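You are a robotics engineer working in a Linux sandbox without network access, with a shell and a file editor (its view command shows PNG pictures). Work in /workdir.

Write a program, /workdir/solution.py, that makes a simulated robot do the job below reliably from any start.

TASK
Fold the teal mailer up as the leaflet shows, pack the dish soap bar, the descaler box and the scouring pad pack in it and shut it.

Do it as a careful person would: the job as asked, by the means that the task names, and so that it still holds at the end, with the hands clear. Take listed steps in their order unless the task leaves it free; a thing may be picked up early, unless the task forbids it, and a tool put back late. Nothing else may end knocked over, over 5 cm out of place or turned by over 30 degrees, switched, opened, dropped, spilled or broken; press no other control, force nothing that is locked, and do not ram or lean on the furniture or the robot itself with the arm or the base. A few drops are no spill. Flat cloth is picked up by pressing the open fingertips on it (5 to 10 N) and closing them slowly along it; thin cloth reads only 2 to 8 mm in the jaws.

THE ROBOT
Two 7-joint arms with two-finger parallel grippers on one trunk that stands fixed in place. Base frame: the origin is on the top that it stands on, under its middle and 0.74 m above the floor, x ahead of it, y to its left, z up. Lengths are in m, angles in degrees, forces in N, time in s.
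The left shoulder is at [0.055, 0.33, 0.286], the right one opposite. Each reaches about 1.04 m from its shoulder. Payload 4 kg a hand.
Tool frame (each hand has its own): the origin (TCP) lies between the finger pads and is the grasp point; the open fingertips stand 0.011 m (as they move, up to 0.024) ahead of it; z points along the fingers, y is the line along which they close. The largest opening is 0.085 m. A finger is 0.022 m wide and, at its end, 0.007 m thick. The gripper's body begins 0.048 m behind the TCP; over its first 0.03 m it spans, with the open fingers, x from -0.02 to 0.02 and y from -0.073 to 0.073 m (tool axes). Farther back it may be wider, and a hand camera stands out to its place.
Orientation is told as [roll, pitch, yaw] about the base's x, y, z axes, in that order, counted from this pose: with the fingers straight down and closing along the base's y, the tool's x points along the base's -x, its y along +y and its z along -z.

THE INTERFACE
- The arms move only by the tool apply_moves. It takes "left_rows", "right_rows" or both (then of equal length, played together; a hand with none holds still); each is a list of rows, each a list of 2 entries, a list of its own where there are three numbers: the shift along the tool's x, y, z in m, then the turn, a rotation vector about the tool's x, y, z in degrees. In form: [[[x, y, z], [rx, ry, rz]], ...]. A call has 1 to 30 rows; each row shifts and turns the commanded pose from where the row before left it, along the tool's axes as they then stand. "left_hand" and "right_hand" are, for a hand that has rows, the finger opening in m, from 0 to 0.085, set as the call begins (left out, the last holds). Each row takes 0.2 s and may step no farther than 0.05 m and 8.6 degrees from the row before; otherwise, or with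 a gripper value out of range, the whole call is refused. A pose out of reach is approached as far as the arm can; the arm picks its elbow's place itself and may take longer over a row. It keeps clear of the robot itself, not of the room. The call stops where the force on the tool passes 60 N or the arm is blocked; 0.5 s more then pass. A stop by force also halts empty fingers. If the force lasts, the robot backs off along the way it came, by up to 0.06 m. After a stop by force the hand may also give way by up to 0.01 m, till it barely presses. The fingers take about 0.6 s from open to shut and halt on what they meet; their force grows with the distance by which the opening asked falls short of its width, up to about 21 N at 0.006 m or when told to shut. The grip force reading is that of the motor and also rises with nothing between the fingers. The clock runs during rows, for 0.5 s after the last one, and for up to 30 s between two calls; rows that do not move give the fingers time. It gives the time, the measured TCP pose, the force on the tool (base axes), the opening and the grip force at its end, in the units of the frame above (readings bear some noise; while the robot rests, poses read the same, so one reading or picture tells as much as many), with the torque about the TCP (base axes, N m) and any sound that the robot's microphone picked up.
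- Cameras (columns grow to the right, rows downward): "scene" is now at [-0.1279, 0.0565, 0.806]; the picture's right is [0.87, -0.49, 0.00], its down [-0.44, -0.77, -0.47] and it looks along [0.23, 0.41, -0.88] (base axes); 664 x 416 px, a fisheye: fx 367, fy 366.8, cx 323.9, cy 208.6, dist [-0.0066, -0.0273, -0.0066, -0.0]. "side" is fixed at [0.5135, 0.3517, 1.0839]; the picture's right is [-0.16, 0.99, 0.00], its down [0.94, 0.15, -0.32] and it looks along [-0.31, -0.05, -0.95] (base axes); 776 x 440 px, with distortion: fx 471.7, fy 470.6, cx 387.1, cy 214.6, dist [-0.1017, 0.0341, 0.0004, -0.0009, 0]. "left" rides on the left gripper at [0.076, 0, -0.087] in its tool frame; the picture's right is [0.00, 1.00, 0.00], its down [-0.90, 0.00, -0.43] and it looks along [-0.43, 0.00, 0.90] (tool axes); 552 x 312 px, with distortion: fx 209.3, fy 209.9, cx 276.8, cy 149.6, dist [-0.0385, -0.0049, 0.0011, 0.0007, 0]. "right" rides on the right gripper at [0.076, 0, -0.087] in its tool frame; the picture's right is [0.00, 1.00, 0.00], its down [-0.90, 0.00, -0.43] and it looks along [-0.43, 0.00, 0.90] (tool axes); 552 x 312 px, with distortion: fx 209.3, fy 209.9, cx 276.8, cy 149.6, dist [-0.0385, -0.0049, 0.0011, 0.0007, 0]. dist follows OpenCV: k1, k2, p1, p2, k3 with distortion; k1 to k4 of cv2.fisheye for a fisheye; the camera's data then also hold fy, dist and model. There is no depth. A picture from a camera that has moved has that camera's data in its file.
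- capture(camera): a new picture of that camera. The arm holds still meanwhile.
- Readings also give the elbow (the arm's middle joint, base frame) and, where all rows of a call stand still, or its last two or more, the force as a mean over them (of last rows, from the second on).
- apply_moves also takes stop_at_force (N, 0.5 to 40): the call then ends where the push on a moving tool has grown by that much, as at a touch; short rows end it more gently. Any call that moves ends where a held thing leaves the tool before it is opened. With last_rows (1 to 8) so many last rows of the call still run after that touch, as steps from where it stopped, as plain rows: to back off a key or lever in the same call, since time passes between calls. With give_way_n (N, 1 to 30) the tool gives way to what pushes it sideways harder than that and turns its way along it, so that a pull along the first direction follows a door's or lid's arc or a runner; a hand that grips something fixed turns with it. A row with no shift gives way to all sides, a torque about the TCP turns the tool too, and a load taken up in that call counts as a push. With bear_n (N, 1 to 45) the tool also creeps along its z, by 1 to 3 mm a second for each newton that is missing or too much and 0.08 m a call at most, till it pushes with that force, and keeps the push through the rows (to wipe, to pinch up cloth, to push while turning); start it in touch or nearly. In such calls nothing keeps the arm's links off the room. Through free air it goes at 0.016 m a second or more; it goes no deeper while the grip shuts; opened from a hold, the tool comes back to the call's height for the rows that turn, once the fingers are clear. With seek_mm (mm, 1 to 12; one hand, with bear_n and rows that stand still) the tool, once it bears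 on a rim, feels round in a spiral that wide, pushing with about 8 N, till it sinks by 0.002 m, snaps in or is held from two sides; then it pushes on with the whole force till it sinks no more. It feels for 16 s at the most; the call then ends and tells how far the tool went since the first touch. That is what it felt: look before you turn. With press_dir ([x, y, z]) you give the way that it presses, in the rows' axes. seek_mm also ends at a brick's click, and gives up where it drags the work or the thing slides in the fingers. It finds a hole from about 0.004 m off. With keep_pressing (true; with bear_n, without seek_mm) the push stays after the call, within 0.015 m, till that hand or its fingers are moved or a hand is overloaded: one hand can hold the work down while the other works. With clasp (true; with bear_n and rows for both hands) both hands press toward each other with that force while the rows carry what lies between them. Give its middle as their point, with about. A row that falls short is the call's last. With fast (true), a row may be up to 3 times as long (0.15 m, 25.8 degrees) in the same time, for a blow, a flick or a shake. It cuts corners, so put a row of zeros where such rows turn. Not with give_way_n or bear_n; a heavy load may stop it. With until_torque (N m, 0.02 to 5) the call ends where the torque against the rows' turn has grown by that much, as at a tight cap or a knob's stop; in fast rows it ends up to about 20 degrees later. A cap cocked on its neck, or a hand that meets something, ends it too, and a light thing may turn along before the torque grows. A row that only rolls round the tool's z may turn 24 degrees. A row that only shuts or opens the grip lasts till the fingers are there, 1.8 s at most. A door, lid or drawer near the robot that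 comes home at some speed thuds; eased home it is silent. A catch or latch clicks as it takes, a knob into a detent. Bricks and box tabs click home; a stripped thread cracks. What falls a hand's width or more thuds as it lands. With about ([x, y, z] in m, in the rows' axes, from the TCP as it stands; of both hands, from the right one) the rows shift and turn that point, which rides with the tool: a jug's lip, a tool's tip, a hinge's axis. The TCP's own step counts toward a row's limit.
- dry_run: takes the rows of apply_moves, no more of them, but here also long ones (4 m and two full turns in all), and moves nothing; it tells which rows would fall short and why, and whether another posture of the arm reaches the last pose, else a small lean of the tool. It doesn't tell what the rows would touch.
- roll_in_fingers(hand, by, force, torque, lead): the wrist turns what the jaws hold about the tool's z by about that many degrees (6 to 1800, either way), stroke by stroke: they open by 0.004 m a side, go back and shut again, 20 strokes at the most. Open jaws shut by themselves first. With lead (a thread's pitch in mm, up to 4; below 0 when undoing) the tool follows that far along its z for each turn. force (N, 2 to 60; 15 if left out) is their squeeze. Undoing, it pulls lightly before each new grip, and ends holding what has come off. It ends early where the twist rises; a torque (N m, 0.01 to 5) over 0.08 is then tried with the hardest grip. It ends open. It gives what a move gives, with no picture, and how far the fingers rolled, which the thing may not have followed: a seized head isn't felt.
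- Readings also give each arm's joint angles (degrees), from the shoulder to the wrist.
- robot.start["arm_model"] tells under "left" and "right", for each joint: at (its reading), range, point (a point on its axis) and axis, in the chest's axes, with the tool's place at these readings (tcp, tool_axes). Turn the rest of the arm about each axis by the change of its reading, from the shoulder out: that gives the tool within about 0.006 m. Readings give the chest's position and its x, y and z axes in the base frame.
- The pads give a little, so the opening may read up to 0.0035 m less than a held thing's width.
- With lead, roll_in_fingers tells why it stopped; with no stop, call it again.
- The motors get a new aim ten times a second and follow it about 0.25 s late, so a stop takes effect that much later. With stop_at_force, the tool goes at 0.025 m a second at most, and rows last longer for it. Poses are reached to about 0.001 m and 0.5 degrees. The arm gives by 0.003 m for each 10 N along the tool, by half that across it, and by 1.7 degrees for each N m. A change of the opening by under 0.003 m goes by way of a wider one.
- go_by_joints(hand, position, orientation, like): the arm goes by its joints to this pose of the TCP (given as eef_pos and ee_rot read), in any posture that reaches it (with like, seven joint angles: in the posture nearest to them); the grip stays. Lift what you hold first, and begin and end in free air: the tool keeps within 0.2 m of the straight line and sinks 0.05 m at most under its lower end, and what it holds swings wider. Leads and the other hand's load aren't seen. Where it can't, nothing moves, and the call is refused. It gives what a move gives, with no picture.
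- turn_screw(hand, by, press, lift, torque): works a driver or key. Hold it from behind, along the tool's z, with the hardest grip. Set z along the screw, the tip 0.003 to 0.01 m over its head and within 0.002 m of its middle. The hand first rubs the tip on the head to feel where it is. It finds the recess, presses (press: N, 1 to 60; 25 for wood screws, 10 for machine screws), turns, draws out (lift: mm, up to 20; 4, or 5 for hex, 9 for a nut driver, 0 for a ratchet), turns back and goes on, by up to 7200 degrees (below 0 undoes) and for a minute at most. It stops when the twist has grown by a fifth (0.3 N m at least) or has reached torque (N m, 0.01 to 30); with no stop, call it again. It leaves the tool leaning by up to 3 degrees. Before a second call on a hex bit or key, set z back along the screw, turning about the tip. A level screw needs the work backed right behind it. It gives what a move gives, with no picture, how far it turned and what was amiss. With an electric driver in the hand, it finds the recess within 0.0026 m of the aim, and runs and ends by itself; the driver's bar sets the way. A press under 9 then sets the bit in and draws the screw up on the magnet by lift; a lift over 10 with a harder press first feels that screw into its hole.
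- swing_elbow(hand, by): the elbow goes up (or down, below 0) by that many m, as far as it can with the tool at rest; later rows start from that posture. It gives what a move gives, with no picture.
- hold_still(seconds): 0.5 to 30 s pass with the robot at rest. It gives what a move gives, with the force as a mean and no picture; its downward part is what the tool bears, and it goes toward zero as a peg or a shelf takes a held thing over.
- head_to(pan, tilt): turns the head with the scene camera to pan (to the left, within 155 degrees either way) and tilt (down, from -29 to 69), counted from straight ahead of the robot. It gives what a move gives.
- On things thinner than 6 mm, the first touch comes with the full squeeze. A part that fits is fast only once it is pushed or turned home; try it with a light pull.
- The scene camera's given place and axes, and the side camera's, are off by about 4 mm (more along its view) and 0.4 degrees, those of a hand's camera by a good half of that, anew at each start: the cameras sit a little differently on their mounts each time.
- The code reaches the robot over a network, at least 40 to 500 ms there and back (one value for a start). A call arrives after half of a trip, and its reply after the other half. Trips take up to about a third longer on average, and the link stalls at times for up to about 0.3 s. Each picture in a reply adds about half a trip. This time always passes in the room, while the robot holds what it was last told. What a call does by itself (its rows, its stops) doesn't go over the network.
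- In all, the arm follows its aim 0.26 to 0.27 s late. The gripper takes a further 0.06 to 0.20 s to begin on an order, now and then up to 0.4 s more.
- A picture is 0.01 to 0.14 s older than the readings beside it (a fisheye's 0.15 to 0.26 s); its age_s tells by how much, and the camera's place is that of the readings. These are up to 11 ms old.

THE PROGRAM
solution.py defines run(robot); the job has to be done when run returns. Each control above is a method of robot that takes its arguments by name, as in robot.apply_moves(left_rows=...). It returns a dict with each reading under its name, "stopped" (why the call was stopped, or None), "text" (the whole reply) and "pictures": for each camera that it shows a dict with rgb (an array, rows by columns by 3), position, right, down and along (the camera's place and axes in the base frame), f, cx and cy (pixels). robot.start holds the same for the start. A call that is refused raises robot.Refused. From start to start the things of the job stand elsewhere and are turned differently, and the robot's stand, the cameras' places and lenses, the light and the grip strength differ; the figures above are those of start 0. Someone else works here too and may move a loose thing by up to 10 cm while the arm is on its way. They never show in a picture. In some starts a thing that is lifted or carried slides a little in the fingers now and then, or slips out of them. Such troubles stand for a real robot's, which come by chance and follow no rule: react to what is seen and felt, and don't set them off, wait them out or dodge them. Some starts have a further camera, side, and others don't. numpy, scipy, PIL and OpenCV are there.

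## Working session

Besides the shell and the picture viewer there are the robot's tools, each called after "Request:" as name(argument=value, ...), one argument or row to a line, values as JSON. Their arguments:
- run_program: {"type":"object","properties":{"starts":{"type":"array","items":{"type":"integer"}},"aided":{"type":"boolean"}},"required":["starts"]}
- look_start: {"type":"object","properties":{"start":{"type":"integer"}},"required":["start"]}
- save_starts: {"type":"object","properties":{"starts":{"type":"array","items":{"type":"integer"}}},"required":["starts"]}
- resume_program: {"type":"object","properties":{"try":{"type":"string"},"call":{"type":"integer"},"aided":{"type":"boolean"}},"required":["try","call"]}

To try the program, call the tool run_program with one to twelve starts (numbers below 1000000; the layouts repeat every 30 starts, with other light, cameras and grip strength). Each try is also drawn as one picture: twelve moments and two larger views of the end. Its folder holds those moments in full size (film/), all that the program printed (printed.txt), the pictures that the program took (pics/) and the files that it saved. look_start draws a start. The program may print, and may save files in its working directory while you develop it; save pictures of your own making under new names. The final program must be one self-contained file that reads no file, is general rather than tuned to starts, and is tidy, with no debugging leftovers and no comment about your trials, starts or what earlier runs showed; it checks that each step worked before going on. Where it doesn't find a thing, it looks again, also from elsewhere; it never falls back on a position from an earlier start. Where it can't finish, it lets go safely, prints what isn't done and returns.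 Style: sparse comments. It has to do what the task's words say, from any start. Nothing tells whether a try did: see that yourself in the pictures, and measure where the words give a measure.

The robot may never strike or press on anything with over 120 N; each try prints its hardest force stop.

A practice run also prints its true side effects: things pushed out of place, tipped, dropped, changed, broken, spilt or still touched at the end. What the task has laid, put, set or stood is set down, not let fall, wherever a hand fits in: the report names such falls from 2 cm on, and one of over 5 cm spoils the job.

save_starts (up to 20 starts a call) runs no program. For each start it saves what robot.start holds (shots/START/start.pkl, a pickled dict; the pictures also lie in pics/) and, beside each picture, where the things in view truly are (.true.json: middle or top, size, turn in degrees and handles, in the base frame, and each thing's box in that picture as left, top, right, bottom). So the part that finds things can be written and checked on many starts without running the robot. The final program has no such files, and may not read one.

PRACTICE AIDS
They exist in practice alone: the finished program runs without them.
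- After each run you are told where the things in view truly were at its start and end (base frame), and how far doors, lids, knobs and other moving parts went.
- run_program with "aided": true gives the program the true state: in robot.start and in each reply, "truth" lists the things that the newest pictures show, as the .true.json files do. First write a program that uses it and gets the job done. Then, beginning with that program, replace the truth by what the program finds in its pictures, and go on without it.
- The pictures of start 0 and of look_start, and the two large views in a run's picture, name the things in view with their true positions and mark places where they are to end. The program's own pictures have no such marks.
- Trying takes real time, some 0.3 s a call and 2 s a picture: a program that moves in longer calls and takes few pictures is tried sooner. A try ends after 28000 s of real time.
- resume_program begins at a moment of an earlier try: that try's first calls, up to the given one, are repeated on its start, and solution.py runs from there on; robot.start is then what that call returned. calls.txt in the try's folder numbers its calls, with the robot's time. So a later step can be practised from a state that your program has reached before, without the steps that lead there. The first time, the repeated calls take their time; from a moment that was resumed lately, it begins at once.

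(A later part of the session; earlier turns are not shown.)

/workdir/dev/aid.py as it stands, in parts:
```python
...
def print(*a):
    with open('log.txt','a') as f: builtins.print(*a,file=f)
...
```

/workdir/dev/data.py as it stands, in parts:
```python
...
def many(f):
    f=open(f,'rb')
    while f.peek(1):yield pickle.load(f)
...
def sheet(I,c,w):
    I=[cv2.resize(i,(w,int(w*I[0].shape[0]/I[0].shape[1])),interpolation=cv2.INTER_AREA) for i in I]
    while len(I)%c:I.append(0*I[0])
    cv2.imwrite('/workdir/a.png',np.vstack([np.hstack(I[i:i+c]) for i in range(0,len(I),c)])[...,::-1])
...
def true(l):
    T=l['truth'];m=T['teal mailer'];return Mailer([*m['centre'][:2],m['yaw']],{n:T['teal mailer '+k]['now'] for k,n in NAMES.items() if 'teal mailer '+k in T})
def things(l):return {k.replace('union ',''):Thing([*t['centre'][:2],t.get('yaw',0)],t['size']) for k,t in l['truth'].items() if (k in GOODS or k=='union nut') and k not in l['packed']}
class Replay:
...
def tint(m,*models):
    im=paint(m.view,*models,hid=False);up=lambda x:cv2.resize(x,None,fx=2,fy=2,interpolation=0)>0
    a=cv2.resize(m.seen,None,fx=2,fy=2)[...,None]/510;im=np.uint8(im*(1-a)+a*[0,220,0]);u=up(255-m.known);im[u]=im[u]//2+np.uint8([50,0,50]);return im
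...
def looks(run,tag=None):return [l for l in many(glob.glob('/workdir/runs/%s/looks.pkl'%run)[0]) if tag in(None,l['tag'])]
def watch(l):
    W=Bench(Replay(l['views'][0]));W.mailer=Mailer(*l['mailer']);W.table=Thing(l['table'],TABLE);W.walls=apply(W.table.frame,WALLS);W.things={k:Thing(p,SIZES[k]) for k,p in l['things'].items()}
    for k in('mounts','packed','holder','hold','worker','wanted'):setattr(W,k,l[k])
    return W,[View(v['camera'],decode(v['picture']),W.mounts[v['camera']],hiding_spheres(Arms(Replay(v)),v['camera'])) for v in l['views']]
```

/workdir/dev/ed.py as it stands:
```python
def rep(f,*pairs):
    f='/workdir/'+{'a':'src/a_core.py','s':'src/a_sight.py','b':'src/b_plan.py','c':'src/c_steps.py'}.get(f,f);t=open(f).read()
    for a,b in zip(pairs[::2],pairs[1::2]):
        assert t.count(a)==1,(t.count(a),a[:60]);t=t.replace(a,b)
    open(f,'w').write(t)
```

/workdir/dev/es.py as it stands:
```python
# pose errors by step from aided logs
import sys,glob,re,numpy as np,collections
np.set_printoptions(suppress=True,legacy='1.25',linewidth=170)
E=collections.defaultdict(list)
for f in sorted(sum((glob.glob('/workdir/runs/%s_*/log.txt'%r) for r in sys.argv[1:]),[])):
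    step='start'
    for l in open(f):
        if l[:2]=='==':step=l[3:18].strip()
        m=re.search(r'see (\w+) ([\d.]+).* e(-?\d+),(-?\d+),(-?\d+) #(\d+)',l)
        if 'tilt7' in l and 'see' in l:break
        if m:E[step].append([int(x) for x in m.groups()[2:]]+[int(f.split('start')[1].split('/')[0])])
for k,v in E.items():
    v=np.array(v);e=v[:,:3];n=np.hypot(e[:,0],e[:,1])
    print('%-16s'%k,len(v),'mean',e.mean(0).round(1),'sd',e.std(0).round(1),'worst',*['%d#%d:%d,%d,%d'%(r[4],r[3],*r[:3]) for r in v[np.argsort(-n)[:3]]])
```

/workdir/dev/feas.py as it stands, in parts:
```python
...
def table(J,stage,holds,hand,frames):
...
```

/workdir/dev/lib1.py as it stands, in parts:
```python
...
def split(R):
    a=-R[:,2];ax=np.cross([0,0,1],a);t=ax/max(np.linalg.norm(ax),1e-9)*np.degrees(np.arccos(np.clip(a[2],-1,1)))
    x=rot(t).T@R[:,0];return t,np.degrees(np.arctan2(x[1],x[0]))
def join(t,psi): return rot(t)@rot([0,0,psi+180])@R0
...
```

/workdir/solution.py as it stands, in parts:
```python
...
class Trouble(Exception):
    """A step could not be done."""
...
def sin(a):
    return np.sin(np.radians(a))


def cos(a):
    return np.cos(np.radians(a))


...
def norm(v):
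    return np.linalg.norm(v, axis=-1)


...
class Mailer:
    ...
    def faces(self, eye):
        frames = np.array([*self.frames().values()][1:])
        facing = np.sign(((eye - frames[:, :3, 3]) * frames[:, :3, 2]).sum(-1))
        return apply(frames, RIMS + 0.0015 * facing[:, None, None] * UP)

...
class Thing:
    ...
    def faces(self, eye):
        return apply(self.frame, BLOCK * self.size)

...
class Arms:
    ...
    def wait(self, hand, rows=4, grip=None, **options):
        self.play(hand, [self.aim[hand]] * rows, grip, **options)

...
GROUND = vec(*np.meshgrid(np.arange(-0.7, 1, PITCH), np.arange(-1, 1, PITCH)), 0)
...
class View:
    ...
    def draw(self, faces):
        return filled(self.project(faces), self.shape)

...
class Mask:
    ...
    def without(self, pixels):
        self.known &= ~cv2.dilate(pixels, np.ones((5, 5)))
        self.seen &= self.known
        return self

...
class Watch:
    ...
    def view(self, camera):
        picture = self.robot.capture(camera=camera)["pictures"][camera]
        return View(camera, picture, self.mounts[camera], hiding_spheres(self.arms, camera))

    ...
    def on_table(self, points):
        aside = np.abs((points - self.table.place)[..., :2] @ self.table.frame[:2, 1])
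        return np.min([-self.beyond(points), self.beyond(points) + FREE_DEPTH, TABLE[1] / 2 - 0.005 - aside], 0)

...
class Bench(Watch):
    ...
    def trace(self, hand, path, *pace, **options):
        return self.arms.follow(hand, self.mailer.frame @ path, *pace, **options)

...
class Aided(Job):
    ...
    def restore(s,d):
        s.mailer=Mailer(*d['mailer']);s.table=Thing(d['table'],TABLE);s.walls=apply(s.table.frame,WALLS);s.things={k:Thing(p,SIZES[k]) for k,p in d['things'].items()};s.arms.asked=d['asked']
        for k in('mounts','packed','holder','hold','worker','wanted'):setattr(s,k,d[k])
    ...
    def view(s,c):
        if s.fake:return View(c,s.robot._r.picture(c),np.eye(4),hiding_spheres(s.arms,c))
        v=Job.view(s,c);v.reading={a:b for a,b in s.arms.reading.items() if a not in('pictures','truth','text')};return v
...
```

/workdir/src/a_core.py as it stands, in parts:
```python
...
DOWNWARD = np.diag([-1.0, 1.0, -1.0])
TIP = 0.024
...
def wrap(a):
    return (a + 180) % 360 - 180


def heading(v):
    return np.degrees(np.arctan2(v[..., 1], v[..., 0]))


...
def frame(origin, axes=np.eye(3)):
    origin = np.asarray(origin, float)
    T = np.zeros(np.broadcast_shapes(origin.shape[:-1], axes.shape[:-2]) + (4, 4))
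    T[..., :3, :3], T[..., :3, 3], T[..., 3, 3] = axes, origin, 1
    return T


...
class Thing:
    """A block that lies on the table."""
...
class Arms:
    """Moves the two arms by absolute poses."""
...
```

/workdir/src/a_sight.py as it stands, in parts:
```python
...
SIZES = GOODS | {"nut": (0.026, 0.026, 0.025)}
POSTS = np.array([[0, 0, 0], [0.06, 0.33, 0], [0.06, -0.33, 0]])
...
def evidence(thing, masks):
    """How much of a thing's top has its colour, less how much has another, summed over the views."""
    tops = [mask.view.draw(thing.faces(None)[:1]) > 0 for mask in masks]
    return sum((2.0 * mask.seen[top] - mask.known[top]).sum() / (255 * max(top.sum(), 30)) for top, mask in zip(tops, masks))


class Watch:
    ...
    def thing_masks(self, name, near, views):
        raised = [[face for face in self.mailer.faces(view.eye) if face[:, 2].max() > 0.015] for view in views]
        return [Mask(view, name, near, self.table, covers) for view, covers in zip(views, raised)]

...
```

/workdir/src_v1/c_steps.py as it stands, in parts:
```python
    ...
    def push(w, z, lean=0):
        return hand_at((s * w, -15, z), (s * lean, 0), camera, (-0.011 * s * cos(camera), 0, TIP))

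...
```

View /workdir/runs/074_start114/film.png

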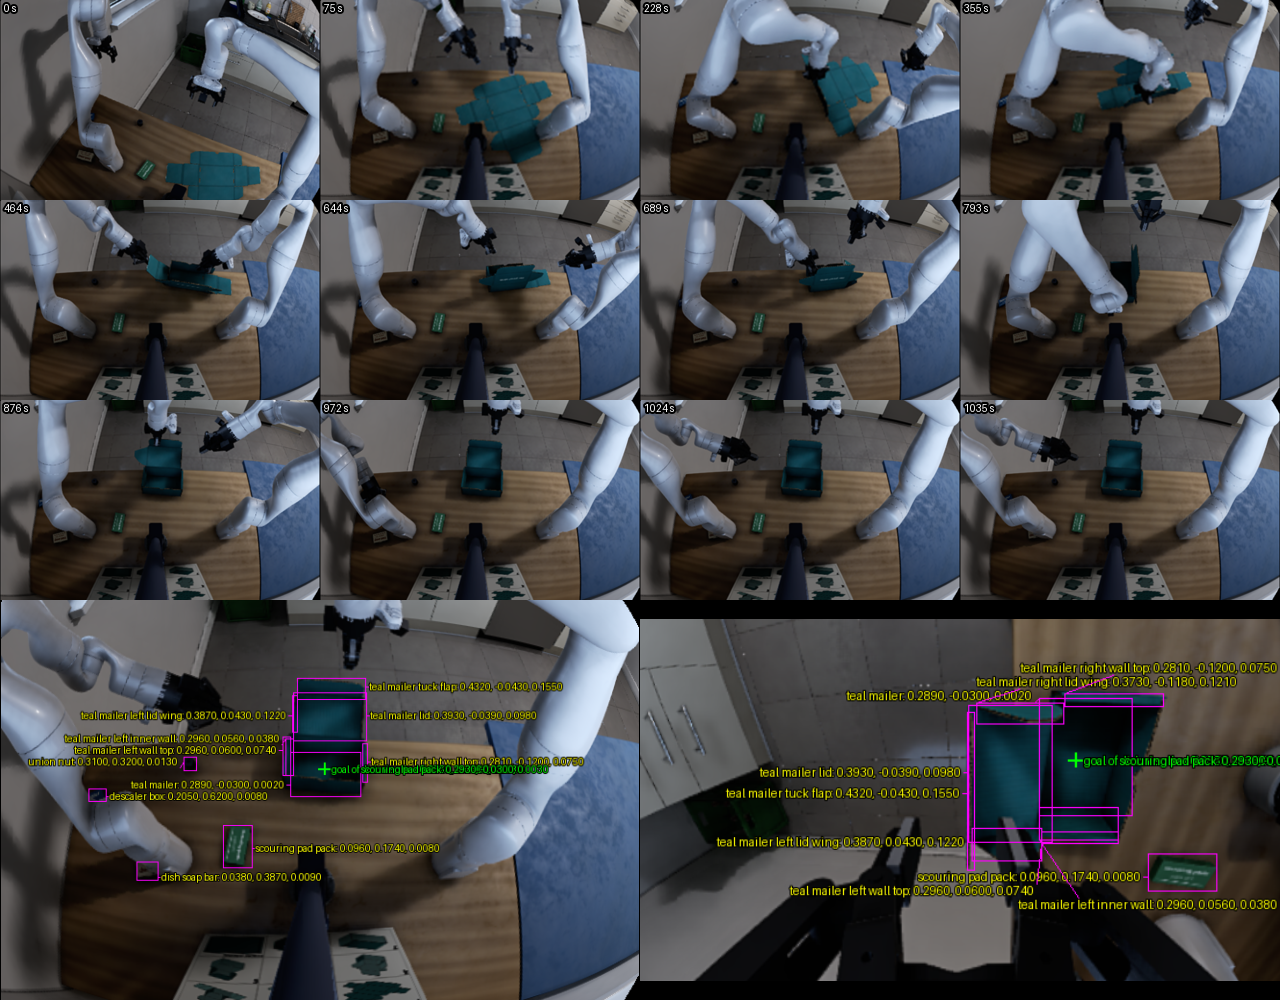

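```bash
cd /workdir; sed -n 1,211p src/a_sight.py; cat > /tmp/t.py <<'E'
import sys;sys.path.insert(0,'/workdir/dev')
from data import *
h='left'
for r in many('/workdir/runs/074_start114/readings.pkl'):
    if 950<r['time_s']<990:
        Q=Rotation.from_euler('xyz',r[h+'_ee_rot'],degrees=True).as_matrix()@DOWNWARD
        print(round(r['time_s']),np.round(1e3*(r[h+'_eef_pos']+Q[:,2]*TIP)),np.round(Q[:,2],2),np.round(r[h+'_wrist_force'],1),np.round(r[h+'_joint angles']),(r['stopped'] or '')[:60])
l=[l for l in looks('074_start114') if l['n']==611][0]
W,V=watch(l);n='dish soap bar'
M=W.thing_masks(n,W.things[n].frame[:3,3],V);f=Thing([.374,-.05,100],SIZES[n]);t=things(l)[n]
print([evidence(f,[m]) for m in M],[evidence(t,[m]) for m in M],POSTS)
sheet([tint(m,f,t) for m in M],2,660)
E
OMP_NUM_THREADS=1 python3 /tmp/t.py
```

```text
# ---------------------------------------------------------------- seeing

HUES = {"mailer": (176, 16, 0.6), "scouring pad pack": (208, 15, 0.35), "descaler box": (138, 20, 0.35)}
CAMERAS = {"scene": (4, 4, 7, 3.2, 3.2, 3.2), "left": (2.3, 2.3, 3.5, 1.8, 1.8, 1.8), "right": (2.3, 2.3, 3.5, 1.8, 1.8, 1.8)}
LENS = np.array([0.076, 0, -0.087])
SIZES = GOODS | {"nut": (0.026, 0.026, 0.025)}
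POSTS = np.array([[0, 0, 0], [0.06, 0.33, 0], [0.06, -0.33, 0]])
TABLE, FREE_DEPTH = (0.7, 1.2, 0), 0.485
LEAFLET = rim([(-0.135, -0.7, 0), (-0.135, 0.7, 0), (-0.36, 0.7, 0.4), (-0.36, -0.7, 0.4)])[None]
WALLS = np.array([(x, np.interp(z, [0.1, 0.25], [0.62, 0.585]), z) for x in np.arange(-0.32, 0.78, 0.03) for z in np.arange(0, 0.8, 0.03)]
                 + [(-0.135 - 0.3 * z, y, z) for y in np.arange(-0.6, 0.61, 0.02) for z in np.arange(0, 0.4, 0.04)]
                 + [(x, -0.595, 0) for x in np.arange(-0.32, 0.43, 0.02)])
WEIGHT, PITCH = 1.6, 0.004
GROUND = vec(*np.meshgrid(np.arange(-0.7, 1, PITCH), np.arange(-1, 1, PITCH)), 0)


def morph(image, operation, size):
    return cv2.morphologyEx(np.float32(image), operation, np.ones((int(size) | 1,) * 2)).astype(image.dtype)


def hiding_spheres(arms, camera, hands=HANDS):
    """Spheres that hold every part of the robot which may get between a camera and the table."""
    spheres = [np.linspace((0, 0, 0.04, 0.055), (0.045, 0, 0.08, 0.038), 2), np.linspace((-0.02, 0, 0.08, 0.028), (-0.135, 0, 0.62, 0.022), 20)]
    for hand in hands:
        arm, half = arms.spheres(hand), arms.opening(hand) / 2
        finger = np.vstack([np.linspace((0, half + 0.004, 0.014, 0.014), (0, half + 0.008, -0.014, 0.016), 3),
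                            np.linspace((0, half + 0.018, -0.028, 0.021), (0, 0.045, -0.06, 0.028), 3)])
        spheres += [vec(*apply(arms.pose(hand), finger[:, :3] * [1, s, 1]).T, finger[:, 3]) for s in (1, -1)]
        spheres += [arm[[2, 3, 6]] if hand == camera else arm[2:] + [0, 0, 0, 0.01], arm[-5] + [0, 0, 0, 0.03],
                    np.linspace(arm[-1], (*SHOULDER[hand], 0.055), 5), np.linspace((*SHOULDER[hand], 0.055), (*SHOULDER[hand][:2], 0.02, 0.05), 7)]
    return np.vstack(spheres)


class View:
    """A picture, with its camera and the pixels that the robot may hide."""

    def __init__(self, camera, picture, mount, spheres):
        self.camera, self.picture, self.shape = camera, picture, picture["rgb"].shape[:2]
        self.given = frame(picture["position"], np.transpose([picture[axis] for axis in ("right", "down", "along")]))
        self.pose = self.given @ mount
        self.light = cv2.split(np.log(cv2.GaussianBlur(np.float32(picture["rgb"]), (0, 0), 0.7) + 4))
        self.hidden = self.discs(spheres) > 0

    @property
    def eye(self):
        return self.pose[:3, 3]

    def discs(self, spheres):
        towards = spheres[:, :3] - self.eye
        across = unit(np.cross(towards, self.pose[:3, 0] + 0.01))
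        turn = np.arange(0, 360, 30)[:, None, None]
        discs = spheres[:, :3] + spheres[:, 3:] * (across * cos(turn) + np.cross(unit(towards), across) * sin(turn))
        return self.draw(discs.swapaxes(0, 1)[towards @ self.pose[:3, 2] > 0])

    def project(self, points):
        picture, inside = self.picture, (points - self.pose[:3, 3]) @ self.pose[:3, :3]
        k, way = picture["dist"], unit(inside[..., :2])
        angle = np.minimum(np.arctan2(norm(inside[..., :2]), inside[..., 2]), 1.35)[..., None]
        if picture["model"] == "fisheye":
            spot = way * angle * np.polyval([*k[::-1], 1], angle ** 2)
        else:
            square = np.minimum(np.tan(angle), 1.6) ** 2
            spot = way * np.tan(angle) * np.polyval([k[1], k[0], 1], square)
            spot += square * (2 * way * (way @ [k[3], k[2]])[..., None] + [k[3], k[2]])
        return spot * [picture["f"], picture["fy"]] + [picture["cx"], picture["cy"]]

    def draw(self, faces):
        return filled(self.project(faces), self.shape)

    def likeness(self, name, table, scale):
        """From 0 to 1, how far each pixel has a thing's colour; scale is the size of a pixel there in mm."""
        red, green, blue = self.light
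        if name in HUES:
            middle, spread, least = HUES[name]
            off, vivid = np.abs(wrap(heading(vec(red - green, blue - green)) - middle)), np.hypot(red - green, blue - green)
            core = morph((off < spread) & (vivid > least), cv2.MORPH_OPEN, 1 if name == "mailer" else 3)
            return morph(morph(core, cv2.MORPH_DILATE, 5) & (off < 2.5 * spread) & (vivid > least / 2), cv2.MORPH_CLOSE, 9 / scale)
        warmth, top = red - blue, self.draw(table.faces(self.eye)) > 0
        usual = np.median(np.r_[warmth[top & ~self.hidden & (warmth > 0.15)], 0.5])
        wood = warmth > usual - 0.22
        if name == "table":
            return warmth > (usual + np.median(warmth[~top & ~self.hidden & (np.abs(warmth) < usual - 0.15)])) / 2
        if name == "nut":
            return morph((morph(green, cv2.MORPH_BLACKHAT, 70 / scale) > 0.55) & ~wood & (red - green > -0.45), cv2.MORPH_DILATE, 5)
        white = morph(np.minimum(red, blue), cv2.MORPH_CLOSE, 7 / scale)
        ground, reach = np.float32(wood & top & ~self.hidden | (red - green < -0.7)), (int(110 / scale) + 1,) * 2
        around = cv2.blur(np.maximum(white, blue - 0.6) * ground, reach) / (cv2.blur(ground, reach) + 1e-4)
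        bright = np.interp(white - np.maximum(around, morph(white, cv2.MORPH_OPEN, 85 / scale)), [0.15, 0.65], [0, 1])
        return bright * morph(np.interp(usual - warmth, [0.03, 0.15], [0, 1]) * (red - green > -0.2), cv2.MORPH_CLOSE, 9 / scale)


def filled(polygons, shape):
    image = np.zeros(shape, np.uint8)
    for polygon in np.round(16 * polygons).astype(np.int32):
        cv2.fillPoly(image, [polygon], 255, shift=4)
    return image


class Mask:
    """Where a view shows a thing's colour, and where it can tell. Covers are faces that may lie before the thing."""

    def __init__(self, view, name, near, table, covers=()):
        self.view, self.scale = view, 1000 * norm(near - view.eye) / view.picture["f"]
        seen = view.likeness(name, table, self.scale)
        blind = view.hidden | (np.max(view.light, 0) < 2.6) & (name != "nut")
        covered = view.draw(np.reshape(covers, (-1, 24, 3))) > 0
        trusted = (seen > 0.5) & (~blind | (name == "mailer")) & (name != "nut")
        self.known = ~view.draw(apply(table.frame, LEAFLET)) * (~blind & ~covered | trusted)
        self.seen = np.uint8(self.known * seen)

    def without(self, pixels):
        self.known &= ~cv2.dilate(pixels, np.ones((5, 5)))
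        self.seen &= self.known
        return self

    def cells(self, image, size):
        step = max(round(size / self.scale), 2)
        coarse = cv2.resize(image, None, fx=1 / step, fy=1 / step, interpolation=cv2.INTER_AREA)
        return cv2.GaussianBlur(np.float32(coarse) / 255, (3, 3), 0).ravel()

    def surplus(self, model, size):
        """By cells of this size (mm), how much more the model covers than the colour does."""
        faces = model.faces(self.view.eye)
        drawn = self.view.draw(faces) & self.known
        if isinstance(model, Thing):  # its sides may be too dark to show the colour
            drawn &= self.view.draw(faces[:1]) | np.maximum(self.seen, 130)
        return self.cells(cv2.subtract(drawn, self.seen, dtype=cv2.CV_16S), size)

    def from_above(self, height):
        votes = np.float32(self.seen) / 127.5 - np.float32(self.known) / 255
        return cv2.remap(votes, np.float32(self.view.project(GROUND + height * UP)), None, cv2.INTER_LINEAR)


def settle(surplus, x, slack, sizes):
    """Gauss-Newton, from coarse cells to fine ones, on numbers (mm, degrees) that stray from zero by about their slack."""
    for i, size in enumerate(sizes):
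        step, left = 0.17 * size * (-1) ** i, surplus(x, size)
        slopes = np.array([surplus(x + step * way, size) - left for way in np.eye(len(x))]) / step
        weighted = slopes * WEIGHT * size / (1 + (left / 0.3) ** 2)
        change = np.linalg.solve(weighted @ slopes.T + np.diag(slack ** -2), weighted @ left + x / slack ** 2)
        x = x - change / max(np.abs(change).max() / size, 1)
    return WEIGHT * size * (surplus(x, size) ** 2).sum() + ((x / slack) ** 2).sum(), x


def fit_mailer(mailer, masks):
    names = [name for name, (_, slack) in mailer.expected.items() if slack]
    angles, slack = np.reshape([mailer.expected[name] for name in names], (-1, 2)).T

    def varied(x):
        return Mailer(mailer.place + x[:3] / [1000, 1000, 2], mailer.folds | dict(zip(names, angles + x[3:])), mailer.expected)

    def surplus(x, size):
        model = varied(x)
        return np.concatenate([mask.surplus(model, size) for mask in masks])

    cost, x = settle(surplus, np.r_[0, 0, 0, [mailer.folds[name] for name in names] - angles], np.r_[30.0, 30, 30, slack], (40, 40, 24, 24, 14, 8, 8, 6, 6))
    return cost, varied(x)


def fit_thing(thing, masks, sizes=(12, 8, 8, 5, 5, 4, 4), lever=1):
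    def varied(x):
        return thing.moved(thing.place + x / [1000, 1000, lever])

    return varied(settle(lambda x, size: np.concatenate([mask.surplus(varied(x), size) for mask in masks]), np.zeros(3), np.full(3, 20.0), sizes)[1])


def fit_mounts(mailer, masks):
    """How each camera sits on its mount, from several views of the flat blank."""
    def mounts(x):
        return {camera: frame(off[:3] / 1000, rot(off[3:] / 8)) for camera, off in zip(CAMERAS, x[3:].reshape(-1, 6))}

    def surplus(x, size):
        model, mounted = mailer.moved(mailer.place + x[:3] / [1000, 1000, 2]), mounts(x)
        for mask in masks:
            mask.view.pose = mask.view.given @ mounted[mask.view.camera]
        return np.concatenate([mask.surplus(model, size) for mask in masks])

    return mounts(settle(surplus, np.zeros(21), np.hstack([30.0, 30, 30, *CAMERAS.values()]), (20, 12, 8, 8, 6, 6, 5, 5))[1])


def locate(model, masks, height, turns, allowed=True):
    """Tries a model all over the table. Tells how much of it shows at the best place, and the model there."""
    votes, eye = np.clip(sum(mask.from_above(height) for mask in masks), -1, 1), masks[0].view.eye
    found = []
    for turn in turns:
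        faces = model.moved((*model.place[:2], turn)).faces(eye) - eye
        shadow = ((eye + faces * (height - eye[2]) / faces[..., 2:]) - model.place)[..., :2] / PITCH
        half = int(np.abs(shadow).max()) + 6
        inside = np.float32(filled(shadow + half, (2 * half + 1,) * 2) > 0)
        around = cv2.dilate(inside, np.ones((9, 9))) - cv2.dilate(inside, np.ones((3, 3)))
        score = cv2.filter2D(votes, -1, inside, borderType=0) - cv2.filter2D(votes.clip(0), -1, around, borderType=0)
        cell = np.unravel_index(np.where(allowed, score, -np.inf).argmax(), score.shape)
        found.append((score[cell] / inside.sum(), (*GROUND[cell][:2], turn)))
    share, place = max(found)
    return share, model.moved(place)


def mismatch(model, masks):
    """The share of the model's and the colour's pixels in which they disagree."""
    drawn = [mask.view.draw(model.faces(mask.view.eye)) & mask.known for mask in masks]
    both, either = (sum(np.count_nonzero(join(image, mask.seen)) for image, mask in zip(drawn, masks)) for join in (np.minimum, np.maximum))
    return 1 - both / max(either, 1)


def evidence(thing, masks):
    """How much of a thing's top has its colour, less how much has another, summed over the views."""
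    tops = [mask.view.draw(thing.faces(None)[:1]) > 0 for mask in masks]
    return sum((2.0 * mask.seen[top] - mask.known[top]).sum() / (255 * max(top.sum(), 30)) for top, mask in zip(tops, masks))

952 [388.  19. 387.] [-0.29 -0.94 -0.17] [-1.3  0.2 -0.2] [ -4.  28.  -6. 106. 110. -93. -11.] 
954 [467.  81. 496.] [ 0.21 -0.94  0.27] [ 0.4 -0.8  0.7] [-17.  24.  -8. 123.  81. -99. -14.] 
956 [531. 250. 540.] [ 0.72 -0.51  0.48] [0.1 0.1 0.1] [ -31.   21.  -12.  140.   51. -104.  -17.] 
961 [528. 360. 713.] [0.58 0.36 0.73] [0.4 0.1 0.4] [  -5.   12.  -26.  126.  -30. -107.  -20.] 
965 [430. 366. 568.] [0.57 0.82 0.03] [ 0.2  0.9 -0.6] [  14.    5.  -41.  114.  -95. -111.  -22.] 
968 [212. 531. 209.] [-0.58  0.54 -0.61] [ 0.6 -0.1 -0.7] [ -18.   25.  -18.  121. -141.  -83.   -2.] 
970 [114. 422.  96.] [-0.66 -0.34 -0.67] [0.3 0.7 0.9] [ -38.   37.   -1.  126. -172.  -64.   12.] 
972 [114. 422.  96.] [-0.66 -0.34 -0.67] [ 0.5 -0.9 -0.2] [ -38.   37.   -1.  126. -172.  -64.   12.] 
974 [ 29. 420.  36.] [-0.66 -0.34 -0.67] [0.1 0.3 0. ] [ -46.   47.    2.  138. -160.  -42.    9.] 
975 [ 30. 422.  26.] [-0.66 -0.34 -0.67] [0.4 1.5 1.5] [ -46.   49.    2.  138. -159.  -41.    8.] stopped in row 4 (left hand): the force on the tool changed 
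976 [115. 421. 109.] [-0.66 -0.34 -0.67] [ 0.   0.4 -0.1] [ -41.   35.   -6.  126. -170.  -67.    9.] 
979 [234. 563.  94.] [-0.16  0.26 -0.95] [ 0.1 -0.8  0.4] [ -36.   17.   -4.  135. -144.  -33.   -9.] 
981 [353. 554. 154.] [ 0.32  0.36 -0.87] [-0.4 -0.3  0.1] [ -33.    5.   -4.  141. -125.  -12.  -22.] 
983 [484. 380. 176.] [ 0.62 -0.14 -0.77] [-0.6  0.1 -0.1] [-29.  10.  -5. 138. -94.  22. -26.] 
986 [318. 158. 201.] [ 0.   -0.77 -0.64] [-0.2  0.4  0.1] [-18.  16.   0. 135. -54.  64. -31.] 
987 [319. 159. 201.] [ 0.   -0.77 -0.64] [-0.1  0.3  0.4] [-18.  16.   0. 135. -54.  64. -31.] 
[0.0, 0.3788873689010488, 0.0055013210958142125] [-0.08315277404721401, 0.0, 0.0] [[ 0.    0.    0.  ]
 [ 0.06  0.33  0.  ]
 [ 0.06 -0.33  0.  ]]
```

View /workdir/a.png

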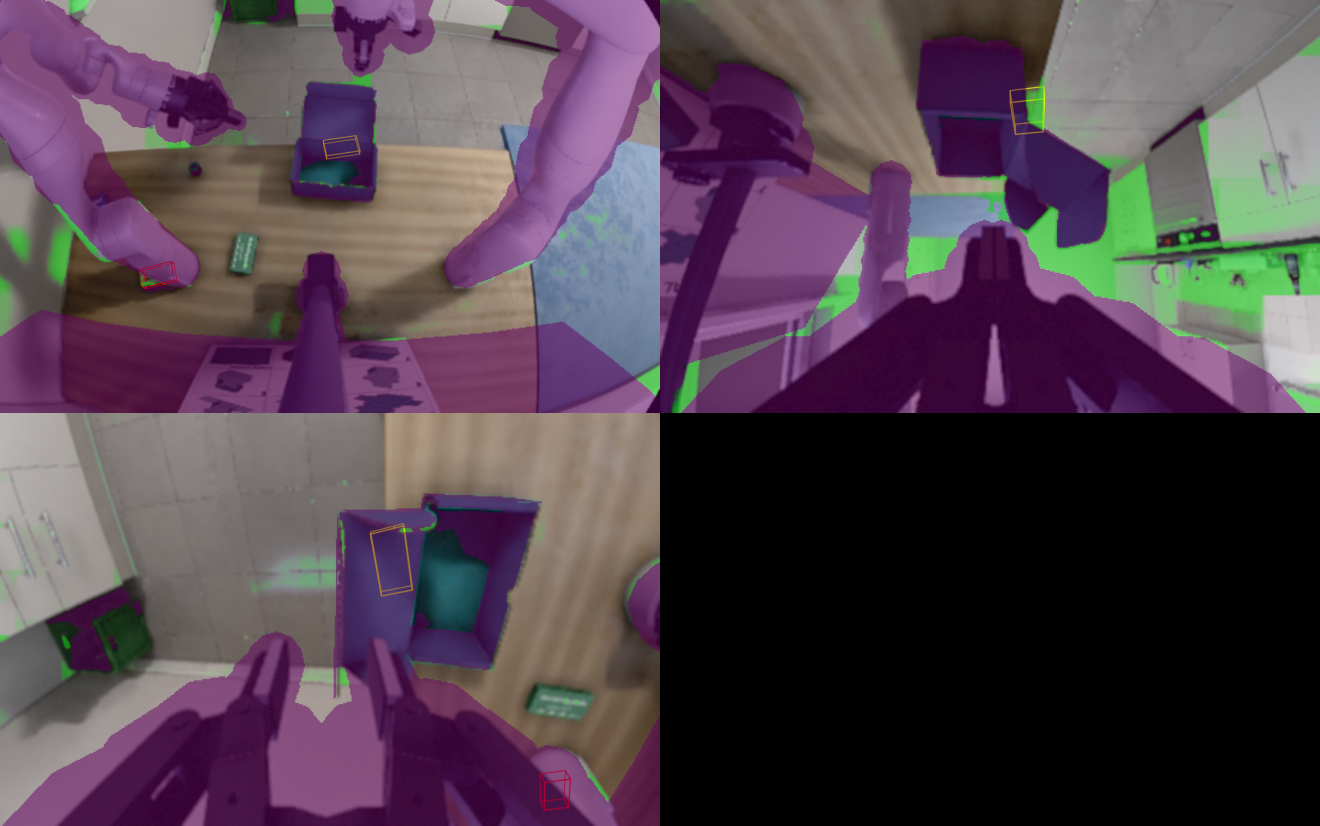

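```bash
cd /workdir; export OMP_NUM_THREADS=1; cp -r src /tmp/src074; cat dev/ed.py; cat > /tmp/e.py <<'E'
import sys;sys.path.insert(0,'/workdir/dev')
from ed import rep
rep('c','''    """Pushes an ear in, far past square so that it springs back to square, and withdraws."""
    def pose(fold, r=37, z=28, out=0):
''','''    """Pushes an ear far past square, so that it springs back to square. Low and rising at first, or its corner digs in."""
    def pose(fold, r=37, out=0):
        z, lean = np.interp(fold, [5, 60, 100], [17, 31, 28]), np.interp(fold, [5, 45], [52.5, 58])
''','(58 * s * cos(aside), 58 * sin(aside))','(lean * s * cos(aside), lean * sin(aside))',
'''                self.trace(hand, push, 0.015, 8)
                self.arms.wait(hand, 8)
''','''                if not self.trace(hand, push, 0.015, 8, stop_at_force=9):
                    self.trace(hand, push[4::-1])
                    raise Trouble(f"the {name} jams")
                self.arms.wait(hand, 8)
''')
rep('s','''            free = (self.on_table(GROUND) > 0.01) & (norm(GROUND[..., None, :] - POSTS).min(-1) > 0.06)
''','''            masks = [mask.without(~mask.view.draw(self.table.faces(None))) for mask in masks]
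            free = (self.on_table(GROUND) > 0.01) & (norm(GROUND[..., None, :] - POSTS).min(-1) > 0.06)
''')
E
python3 /tmp/e.py
cat > dev/rs.py <<'E'
# dev/rs.py RUN N 'code' [RUN N 'code' ...] : builds solution.py that restores the state of the look at call N and runs code
import sys,os;sys.path.insert(0,'/workdir/dev')
from data import *
import base64
a=sys.argv[1:];out='@guard\ndef run(J):\n    import base64;A=J.arms;t0=A.reading["time_s"]\n'
T=[]
for run,n,code in zip(a[::3],a[1::3],a[2::3]):
    l=[l for l in many(glob.glob('/workdir/runs/%s/looks.pkl'%run)[0]) if l['n']==int(n)][-1]
    d={k:v for k,v in l.items() if k!='views'}
    out+='    if abs(t0-%f)<5:\n        d=pickle.loads(base64.b64decode(%r));J.restore(d);J.robot.n=d["n"];J.robot.T=d["truth"]|J.robot.T\n'%(l['views'][-1]['reading']['time_s'],base64.b64encode(pickle.dumps(d)))+''.join('        '+x+'\n' for x in code.split('\n'))
open('/workdir/dev/e99.py','w').write(out+'    print("END")\n')
os.system('/workdir/dev/mk e99')
E
python3 dev/rs.py 074_start129 236 'J.see()
push,wd=ear_path(1,1,-10,80,82,270)
A.approach("right",J.mailer.frame@push[0],0)
for i in range(1,len(push),2):
    J.trace("right",push[i:i+2],0.015,8,stop_at_force=9);J.note("p%d"%i,"right")
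A.wait("right",8);J.trace("right",wd,0.02);J.note("end","right")' 074_start131 1015 'J.see();J.packed=list(GOODS);J.things.pop("scouring pad pack",None)
lid,tuck=-51.3,75.5
paths=[shut_path(lid,tuck,c) for c in (0,180)]
hand,(pick,),_=J.set_up([[np.vstack(p) for p in paths]])
lead,press=paths[pick];J.let_go();J.reach(hand,np.vstack([lead,press]),0.06)
for i in range(len(lead)):
    J.trace(hand,lead[i:i+1],0.008,3);J.note("l%d"%i,hand);J.robot.capture(camera=other(hand))
print([np.round(J.robot.mailer().local(np.array(J.robot.T[n]["centre"])),1) for n in GOODS],GOODS)'
```

```text
def rep(f,*pairs):
    f='/workdir/'+{'a':'src/a_core.py','s':'src/a_sight.py','b':'src/b_plan.py','c':'src/c_steps.py'}.get(f,f);t=open(f).read()
    for a,b in zip(pairs[::2],pairs[1::2]):
        assert t.count(a)==1,(t.count(a),a[:60]);t=t.replace(a,b)
    open(f,'w').write(t)
```

Request:
resume_program(
  try="074_start129",
  call=236,
  aided=true,
)

```text
start 129: the program ran to its end; ended at 454 s after 22 calls; force stops 0; side effects: sink parcel front is still touched; picture: runs/076_start129/film.png
truly, at the start (base frame, m): teal mailer middle [0.146, -0.139, 0.002], turned 16.0 degrees; dish soap bar middle [0.303, 0.407, 0.009], turned -90.0 degrees; teal mailer inside top [0.145, -0.135, 0.003], turned 16.0 degrees; descaler box middle [0.695, 0.262, 0.008], turned 111.0 degrees; scouring pad pack middle [0.388, 0.316, 0.008], turned -56.0 degrees; teal mailer right front ear middle [0.279, -0.193, 0.002], turned to -0.0 degrees (shut 90.0, open 0.0); teal mailer right inner wall middle [0.348, -0.082, 0.002], turned to 0.0 degrees (shut 90.0, open 0.0); union nut middle [0.516, 0.078, 0.013], turned 47.0 degrees; teal mailer right wall top middle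 [0.31, -0.093, 0.002], turned to 0.0 degrees (shut 90.0, open 0.0); teal mailer right outer wall middle [0.271, -0.104, 0.002], turned to -0.0 degrees (shut 90.0, open 0.0); teal mailer front wall middle [0.171, -0.225, 0.002], turned to -0.0 degrees (shut 90.0, open 0.0)
truly, at the end (base frame, m): teal mailer middle [0.228, -0.149, 0.002], turned -65.0 degrees; dish soap bar middle [0.303, 0.407, 0.009], turned -90.0 degrees; teal mailer inside top [0.231, -0.147, 0.003], turned -65.0 degrees; descaler box middle [0.695, 0.262, 0.008], turned 111.0 degrees; scouring pad pack middle [0.388, 0.316, 0.008], turned -56.0 degrees; teal mailer right inner wall middle [0.318, -0.338, 0.003], turned to 0.7 degrees (shut 90.0, open 0.0); teal mailer right wall top middle [0.301, -0.302, 0.002], turned to 0.8 degrees (shut 90.0, open 0.0); teal mailer front wall middle [0.18, -0.172, 0.038], turned to 89.8 degrees (shut 90.0, open 0.0); teal mailer left front ear middle [0.128, -0.072, 0.037], turned to -10.9 degrees (shut 90.0, open 0.0); teal mailer right outer wall middle [0.284, -0.266, 0.002], turned to 0.0 degrees (shut 90.0, open 0.0); teal mailer right front ear middle [0.225, -0.275, 0.037], turned to -10.9 degrees (shut 90.0, open 0.0); teal mailer right back ear middle [0.305, -0.217, 0.042], turned to 78.5 degrees (shut 90.0, open 0.0); teal mailer left outer wall middle [0.172, -0.032, 0.002], turned to 0.1 degrees (shut 90.0, open 0.0); teal mailer back wall middle [0.284, -0.122, 0.037], turned to 73.5 degrees (shut 90.0, open 0.0); teal mailer left back ear middle [0.238, -0.019, 0.034], turned to -6.1 degrees (shut 90.0, open 0.0); teal mailer right lid wing middle [0.353, -0.21, 0.12], turned to 0.1 degrees (shut 90.0, open 0.0)
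truly, parts that move: teal mailer right front ear turns from 90 (shut) to 0 (open) degrees: -0 at the start, -10.9 to -0 on the way, -10.9 at the end; teal mailer right inner wall turns from 90 (shut) to 0 (open) degrees: 0 at the start, 0 to 0.7 on the way, 0.7 at the end; teal mailer right wall top turns from 90 (shut) to 0 (open) degrees: 0 at the start, 0 to 0.8 on the way, 0.8 at the end; teal mailer right outer wall turns from 90 (shut) to 0 (open) degrees: -0 at the start, -0.1 to -0 on the way, 0 at the end; teal mailer front wall turns from 90 (shut) to 0 (open) degrees: -0 at the start, -0 to 91.6 on the way, 89.8 at the end; teal mailer left front ear turns from 90 (shut) to 0 (open) degrees: -10.9 at the start, -10.9 to -10.9 on the way, -10.9 at the end; teal mailer left outer wall turns from 90 (shut) to 0 (open) degrees: 0 at the start, 0 to 0.1 on the way, 0.1 at the end; teal mailer back wall turns from 90 (shut) to 0 (open) degrees: 76.1 at the start, 73.5 to 91.8 on the way, 73.5 at the end
```

Request:
resume_program(
  try="074_start131",
  call=1015,
  aided=true,
)

```text
start 131: the program ran to its end; ended at 1976 s after 64 calls; force stops 0; side effects: sink parcel lid is still touched; sink parcel flap is still touched; picture: runs/077_start131/film.png
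truly, at the start (base frame, m): teal mailer middle [0.269, -0.382, 0.002], turned 48.0 degrees; dish soap bar middle [0.038, 0.229, 0.009], turned 174.0 degrees; teal mailer inside top [0.266, -0.379, 0.003], turned 48.0 degrees; descaler box middle [0.281, 0.327, 0.008], turned 180.0 degrees; scouring pad pack middle [0.217, 0.173, 0.008], turned 14.0 degrees; union nut middle [0.36, 0.07, 0.013], turned 92.0 degrees; teal mailer right front ear middle [0.41, -0.357, 0.002], turned to -0.0 degrees (shut 90.0, open 0.0); teal mailer front wall middle [0.335, -0.442, 0.002], turned to -0.0 degrees (shut 90.0, open 0.0); teal mailer right outer wall middle [0.356, -0.286, 0.002], turned to -0.0 degrees (shut 90.0, open 0.0); teal mailer right wall top middle [0.383, -0.256, 0.002], turned to 0.0 degrees (shut 90.0, open 0.0); teal mailer right inner wall middle [0.41, -0.227, 0.002], turned to 0.0 degrees (shut 90.0, open 0.0); teal mailer left front ear middle [0.258, -0.525, 0.002], turned to -0.0 degrees (shut 90.0, open 0.0); teal mailer right lid wing middle [0.212, -0.183, 0.002], turned to 0.0 degrees (shut 90.0, open 0.0); teal mailer right back ear middle [0.28, -0.239, 0.002], turned to 0.0 degrees (shut 90.0, open 0.0); teal mailer back wall middle [0.203, -0.322, 0.002], turned to -0.0 degrees (shut 90.0, open 0.0); teal mailer left outer wall middle [0.182, -0.478, 0.002], turned to -0.0 degrees (shut 90.0, open 0.0)
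truly, at the end (base frame, m): teal mailer middle [0.344, -0.285, 0.002], turned 37.0 degrees; dish soap bar middle [0.343, -0.28, 0.012], turned -53.0 degrees; teal mailer inside top [0.341, -0.282, 0.003], turned 37.0 degrees; descaler box middle [0.338, -0.284, 0.028], turned 126.0 degrees; scouring pad pack middle [0.335, -0.282, 0.044], turned -55.0 degrees; teal mailer tuck flap middle [0.366, -0.315, 0.095], turned to 108.9 degrees (shut 90.0, open 0.0); teal mailer lid middle [0.336, -0.275, 0.101], turned to 61.8 degrees (shut 90.0, open 0.0); teal mailer right lid wing middle [0.408, -0.237, 0.078], turned to 94.2 degrees (shut 90.0, open 0.0); teal mailer right wall top middle [0.416, -0.231, 0.075], turned to 86.2 degrees (shut 90.0, open 0.0); teal mailer front wall middle [0.375, -0.327, 0.038], turned to 90.3 degrees (shut 90.0, open 0.0); teal mailer right inner wall middle [0.413, -0.234, 0.039], turned to 93.2 degrees (shut 90.0, open 0.0); teal mailer right front ear middle [0.433, -0.255, 0.036], turned to 89.5 degrees (shut 90.0, open 0.0); teal mailer right outer wall middle [0.419, -0.229, 0.038], turned to 89.6 degrees (shut 90.0, open 0.0); teal mailer back wall middle [0.311, -0.241, 0.038], turned to 86.7 degrees (shut 90.0, open 0.0); teal mailer right back ear middle [0.397, -0.206, 0.038], turned to 89.4 degrees (shut 90.0, open 0.0); teal mailer left lid wing middle [0.278, -0.334, 0.078], turned to 90.7 degrees (shut 90.0, open 0.0)
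truly, parts that move: teal mailer right front ear turns from 90 (shut) to 0 (open) degrees: -0 at the start, -36.2 to 155.9 on the way, 89.5 at the end; teal mailer front wall turns from 90 (shut) to 0 (open) degrees: -0 at the start, -0 to 149.4 on the way, 90.3 at the end; teal mailer right outer wall turns from 90 (shut) to 0 (open) degrees: -0 at the start, -0 to 90.4 on the way, 89.6 at the end; teal mailer right wall top turns from 90 (shut) to 0 (open) degrees: 0 at the start, 0 to 88.3 on the way, 86.2 at the end; teal mailer right inner wall turns from 90 (shut) to 0 (open) degrees: 0 at the start, 0 to 123.6 on the way, 93.2 at the end; teal mailer left front ear turns from 90 (shut) to 0 (open) degrees: -0 at the start, -36.2 to 158.8 on the way, 89.5 at the end; teal mailer right lid wing turns from 90 (shut) to 0 (open) degrees: 0 at the start, -0.9 to 166.4 on the way, 94.2 at the end; teal mailer right back ear turns from 90 (shut) to 0 (open) degrees: 0 at the start, -21.8 to 150.5 on the way, 89.4 at the end
```

```bash
cd /workdir; cat runs/076*/log.txt runs/077*/log.txt
```

```text
  see sr 0.16 e-1,-7,-2 #238 t430 L0.4,-1.0,0.3 R-0.6,-0.7,0.7 M227,-149,-65 fr=90 ba=76 tu=-7 fe+=-11 be+=-6 fe-=-11 be-=-6
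p1 #241 t436 L0.2,-1.4,-0.3 R-0.4,0.7,0.3 M227,-150,-65 ba=78 be+=2
p3 #243 t438 L0.7,-1.7,-0.2 R0.0,1.7,-0.3 M226,-151,-66 ba=90 be+=17
p5 #245 t440 L-0.4,-1.4,0.0 R1.0,1.5,-1.0 M227,-150,-65 tilt2 fr=92 ba=92 be+=44
p7 #247 t442 L-1.4,0.6,1.4 R1.3,0.4,-0.6 M227,-149,-65 fr=90 ba=88 be+=61
p9 #249 t444 L-0.2,-0.2,-0.1 R1.1,0.0,-0.5 M227,-149,-64 be+=85
p11 #251 t445 L-1.0,-0.3,0.5 R1.8,-0.1,-0.2 M228,-149,-64 ba=85 be+=100
p13 #253 t447 L-0.6,1.9,-0.1 R-0.5,-1.7,0.4 M228,-148,-64 ba=81 be+=121
p15 #255 t448 L-1.4,1.7,0.9 R0.4,-0.6,-0.3 M228,-148,-64 ba=75 be+=141
end #258 t453 L0.3,-0.4,0.6 R0.5,-0.4,-0.2 M228,-149,-65 be+=78
END
  see slr 0.04 e-4,1,-2 #1018 t1898 L-0.6,0.8,0.7 R-0.1,0.8,0.1 M364,-284,99 fr=90 ba=86 li=-57 tu=73 fe+=90 be+=89 w+=94 s+=90 t+=86 i+=93 fe-=90 be-=89 w-=91 s-=90 t-=87 i-=93
carry right 7 [  0.339  -0.288 397.207]
  see slr 0.03 e-4,0,-1 #1024 t1905 L0.0,-0.1,-0.3 R-0.2,-0.0,-0.2 M364,-284,99 
set_up r 339 -288 37 [0] 0.039 None 29.9 s
  see slr 0.04 e-0,0,-0 #1042 t1940 L0.1,-0.2,0.2 R0.1,0.4,-0.2 M343,-285,37 
l0 #1045 t1946 L0.1,0.0,0.2 R0.3,-0.0,0.1 M343,-285,37 
l1 #1048 t1948 L0.5,-0.2,-0.6 R0.4,0.1,0.0 M343,-285,37 
l2 #1051 t1951 L-0.7,0.5,-0.4 R0.6,0.6,-0.5 M343,-285,37 li=-46
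l3 #1054 t1954 L-0.3,-0.4,0.0 R0.5,0.3,0.5 M343,-285,37 li=-32 tu=82
l4 #1057 t1956 L-0.0,-0.4,-0.4 R-0.2,0.6,0.5 M343,-286,37 li=-20 tu=91
l5 #1060 t1959 L-0.1,0.1,0.9 R0.0,0.0,1.8 M344,-286,37 li=-5 tu=99
l6 #1063 t1962 L0.0,-0.1,0.7 R1.2,-0.2,1.1 M344,-286,37 li=9 tu=106
l7 #1066 t1964 L0.0,0.0,0.3 R-1.1,-0.1,0.8 M344,-286,37 li=23 tu=109
l8 #1069 t1967 L-0.1,-0.5,0.3 R0.8,0.9,0.4 M344,-286,37 li=37
l9 #1072 t1970 L-0.6,0.2,-0.2 R-1.6,-0.2,1.2 M344,-286,37 li=45
l10 #1075 t1972 L-0.1,-0.6,-0.9 R-1.5,-0.9,1.5 M344,-285,37 li=53
l11 #1078 t1975 L-0.1,-0.3,-0.1 R-0.8,-0.2,2.2 M344,-285,37 li=62
[array([ 2.2,  4.6, 12. ]), array([-4.2,  4.4, 28. ]), array([-5.4,  7.8, 44. ])] {'dish soap bar': (0.085, 0.046, 0.017), 'descaler box': (0.095, 0.045, 0.016), 'scouring pad pack': (0.09, 0.048, 0.016)}
END
```

```bash
cd /workdir; cat > /tmp/t.py <<'E'
import sys;sys.path.insert(0,'/workdir/dev')
from data import *
import collections
D=collections.defaultdict(list)
for d in sorted(glob.glob('/workdir/runs/07[34]_start*')):
    for l in many(d+'/looks.pkl'):
        if l['tag']=='see' and l['holder'] and l['mailer'][2]['front']==(90,0) and l['hold'][1,3]<-.04:
            T=true(l);P=np.linalg.inv(T.frame)@Arms(Replay(l['views'][0])).pose(l['holder'])
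            D[l['doing'],bool(l['outcomes'])].append([(P-l['hold'])[0,3]*1e3,P[1,3]*1e3+52.5,wrap(2*(heading(P[:,1])-90))/2,T.folds['front']-90])
for k,v in D.items():v=np.array(v);print(k,len(v),v.mean(0).round(1),v.std(0).round(1),np.abs(v).max(0).round(1))
E
OMP_NUM_THREADS=1 python3 /tmp/t.py; python3 dev/es.py 074
```

```text
start            48 mean [ 1.8 -0.5 -0. ] sd [3.5 3.1 0.4] worst 123#18:15,-1,-1 123#68:15,-1,-1 139#18:1,-10,1
raising the fro  80 mean [ 0.5 -0.6  0.1] sd [1.1 0.6 0.3] worst 131#97:3,0,0 131#124:3,0,0 114#76:-2,-1,0
raising the bac  60 mean [-0.1  0.4  0. ] sd [1.  1.3 0.3] worst 123#191:-2,3,0 131#161:3,-1,0 129#198:0,3,0
folding the ear  99 mean [-0.5  0.3 -0. ] sd [1.5 1.3 0.4] worst 133#234:0,4,1 114#368:-3,-2,0 120#376:-3,-2,0
rolling a side   84 mean [-0.3  0.5 -0.1] sd [1.2 1.1 0.4] worst 129#277:1,4,0 121#294:0,4,0 129#382:2,3,0
locking a side   97 mean [-0.5 -0.1 -0.4] sd [1.5 1.5 0.9] worst 139#486:3,-5,-3 121#500:1,-5,-2 123#335:-4,0,0
creasing the tu  22 mean [-0.5  0.5 -0.6] sd [1.  1.4 1.1] worst 139#571:0,-3,-5 114#508:-2,2,-1 141#573:-2,2,-1
folding a wing   70 mean [-0.7 -0.6  0. ] sd [1.4 1.7 0.6] worst 133#570:-5,-3,-1 139#617:-4,-3,1 140#604:-4,-3,0
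packing the dis  42 mean [-0.3  0.6 -0. ] sd [1.6 1.7 0.6] worst 123#649:3,5,0 141#710:2,4,1 123#636:3,3,0
packing the des  26 mean [-0.8  1.7 -0.1] sd [2.5 0.9 0.8] worst 121#741:-5,1,-1 121#754:-4,2,-1 123#671:-2,4,0
packing the sco  24 mean [-0.4  1.6 -0.2] sd [1.8 0.9 0.7] worst 123#706:3,4,1 131#995:-4,1,-1 139#798:-4,1,0
shutting the li  42 mean [ 0.5 -0.4 -0.1] sd [1.6 2.7 0.7] worst 139#902:0,-7,1 139#919:1,-6,0 139#925:0,-5,0Traceback (most recent call last):
  File "/tmp/t.py", line 7, in <module>
    if l['tag']=='see' and l['holder'] and l['mailer'][2]['front']==(90,0) and l['hold'][1,3]<-.04:
                                           ~~~~~~~~~~~~~~^^^^^^^^^
KeyError: 'front'
```

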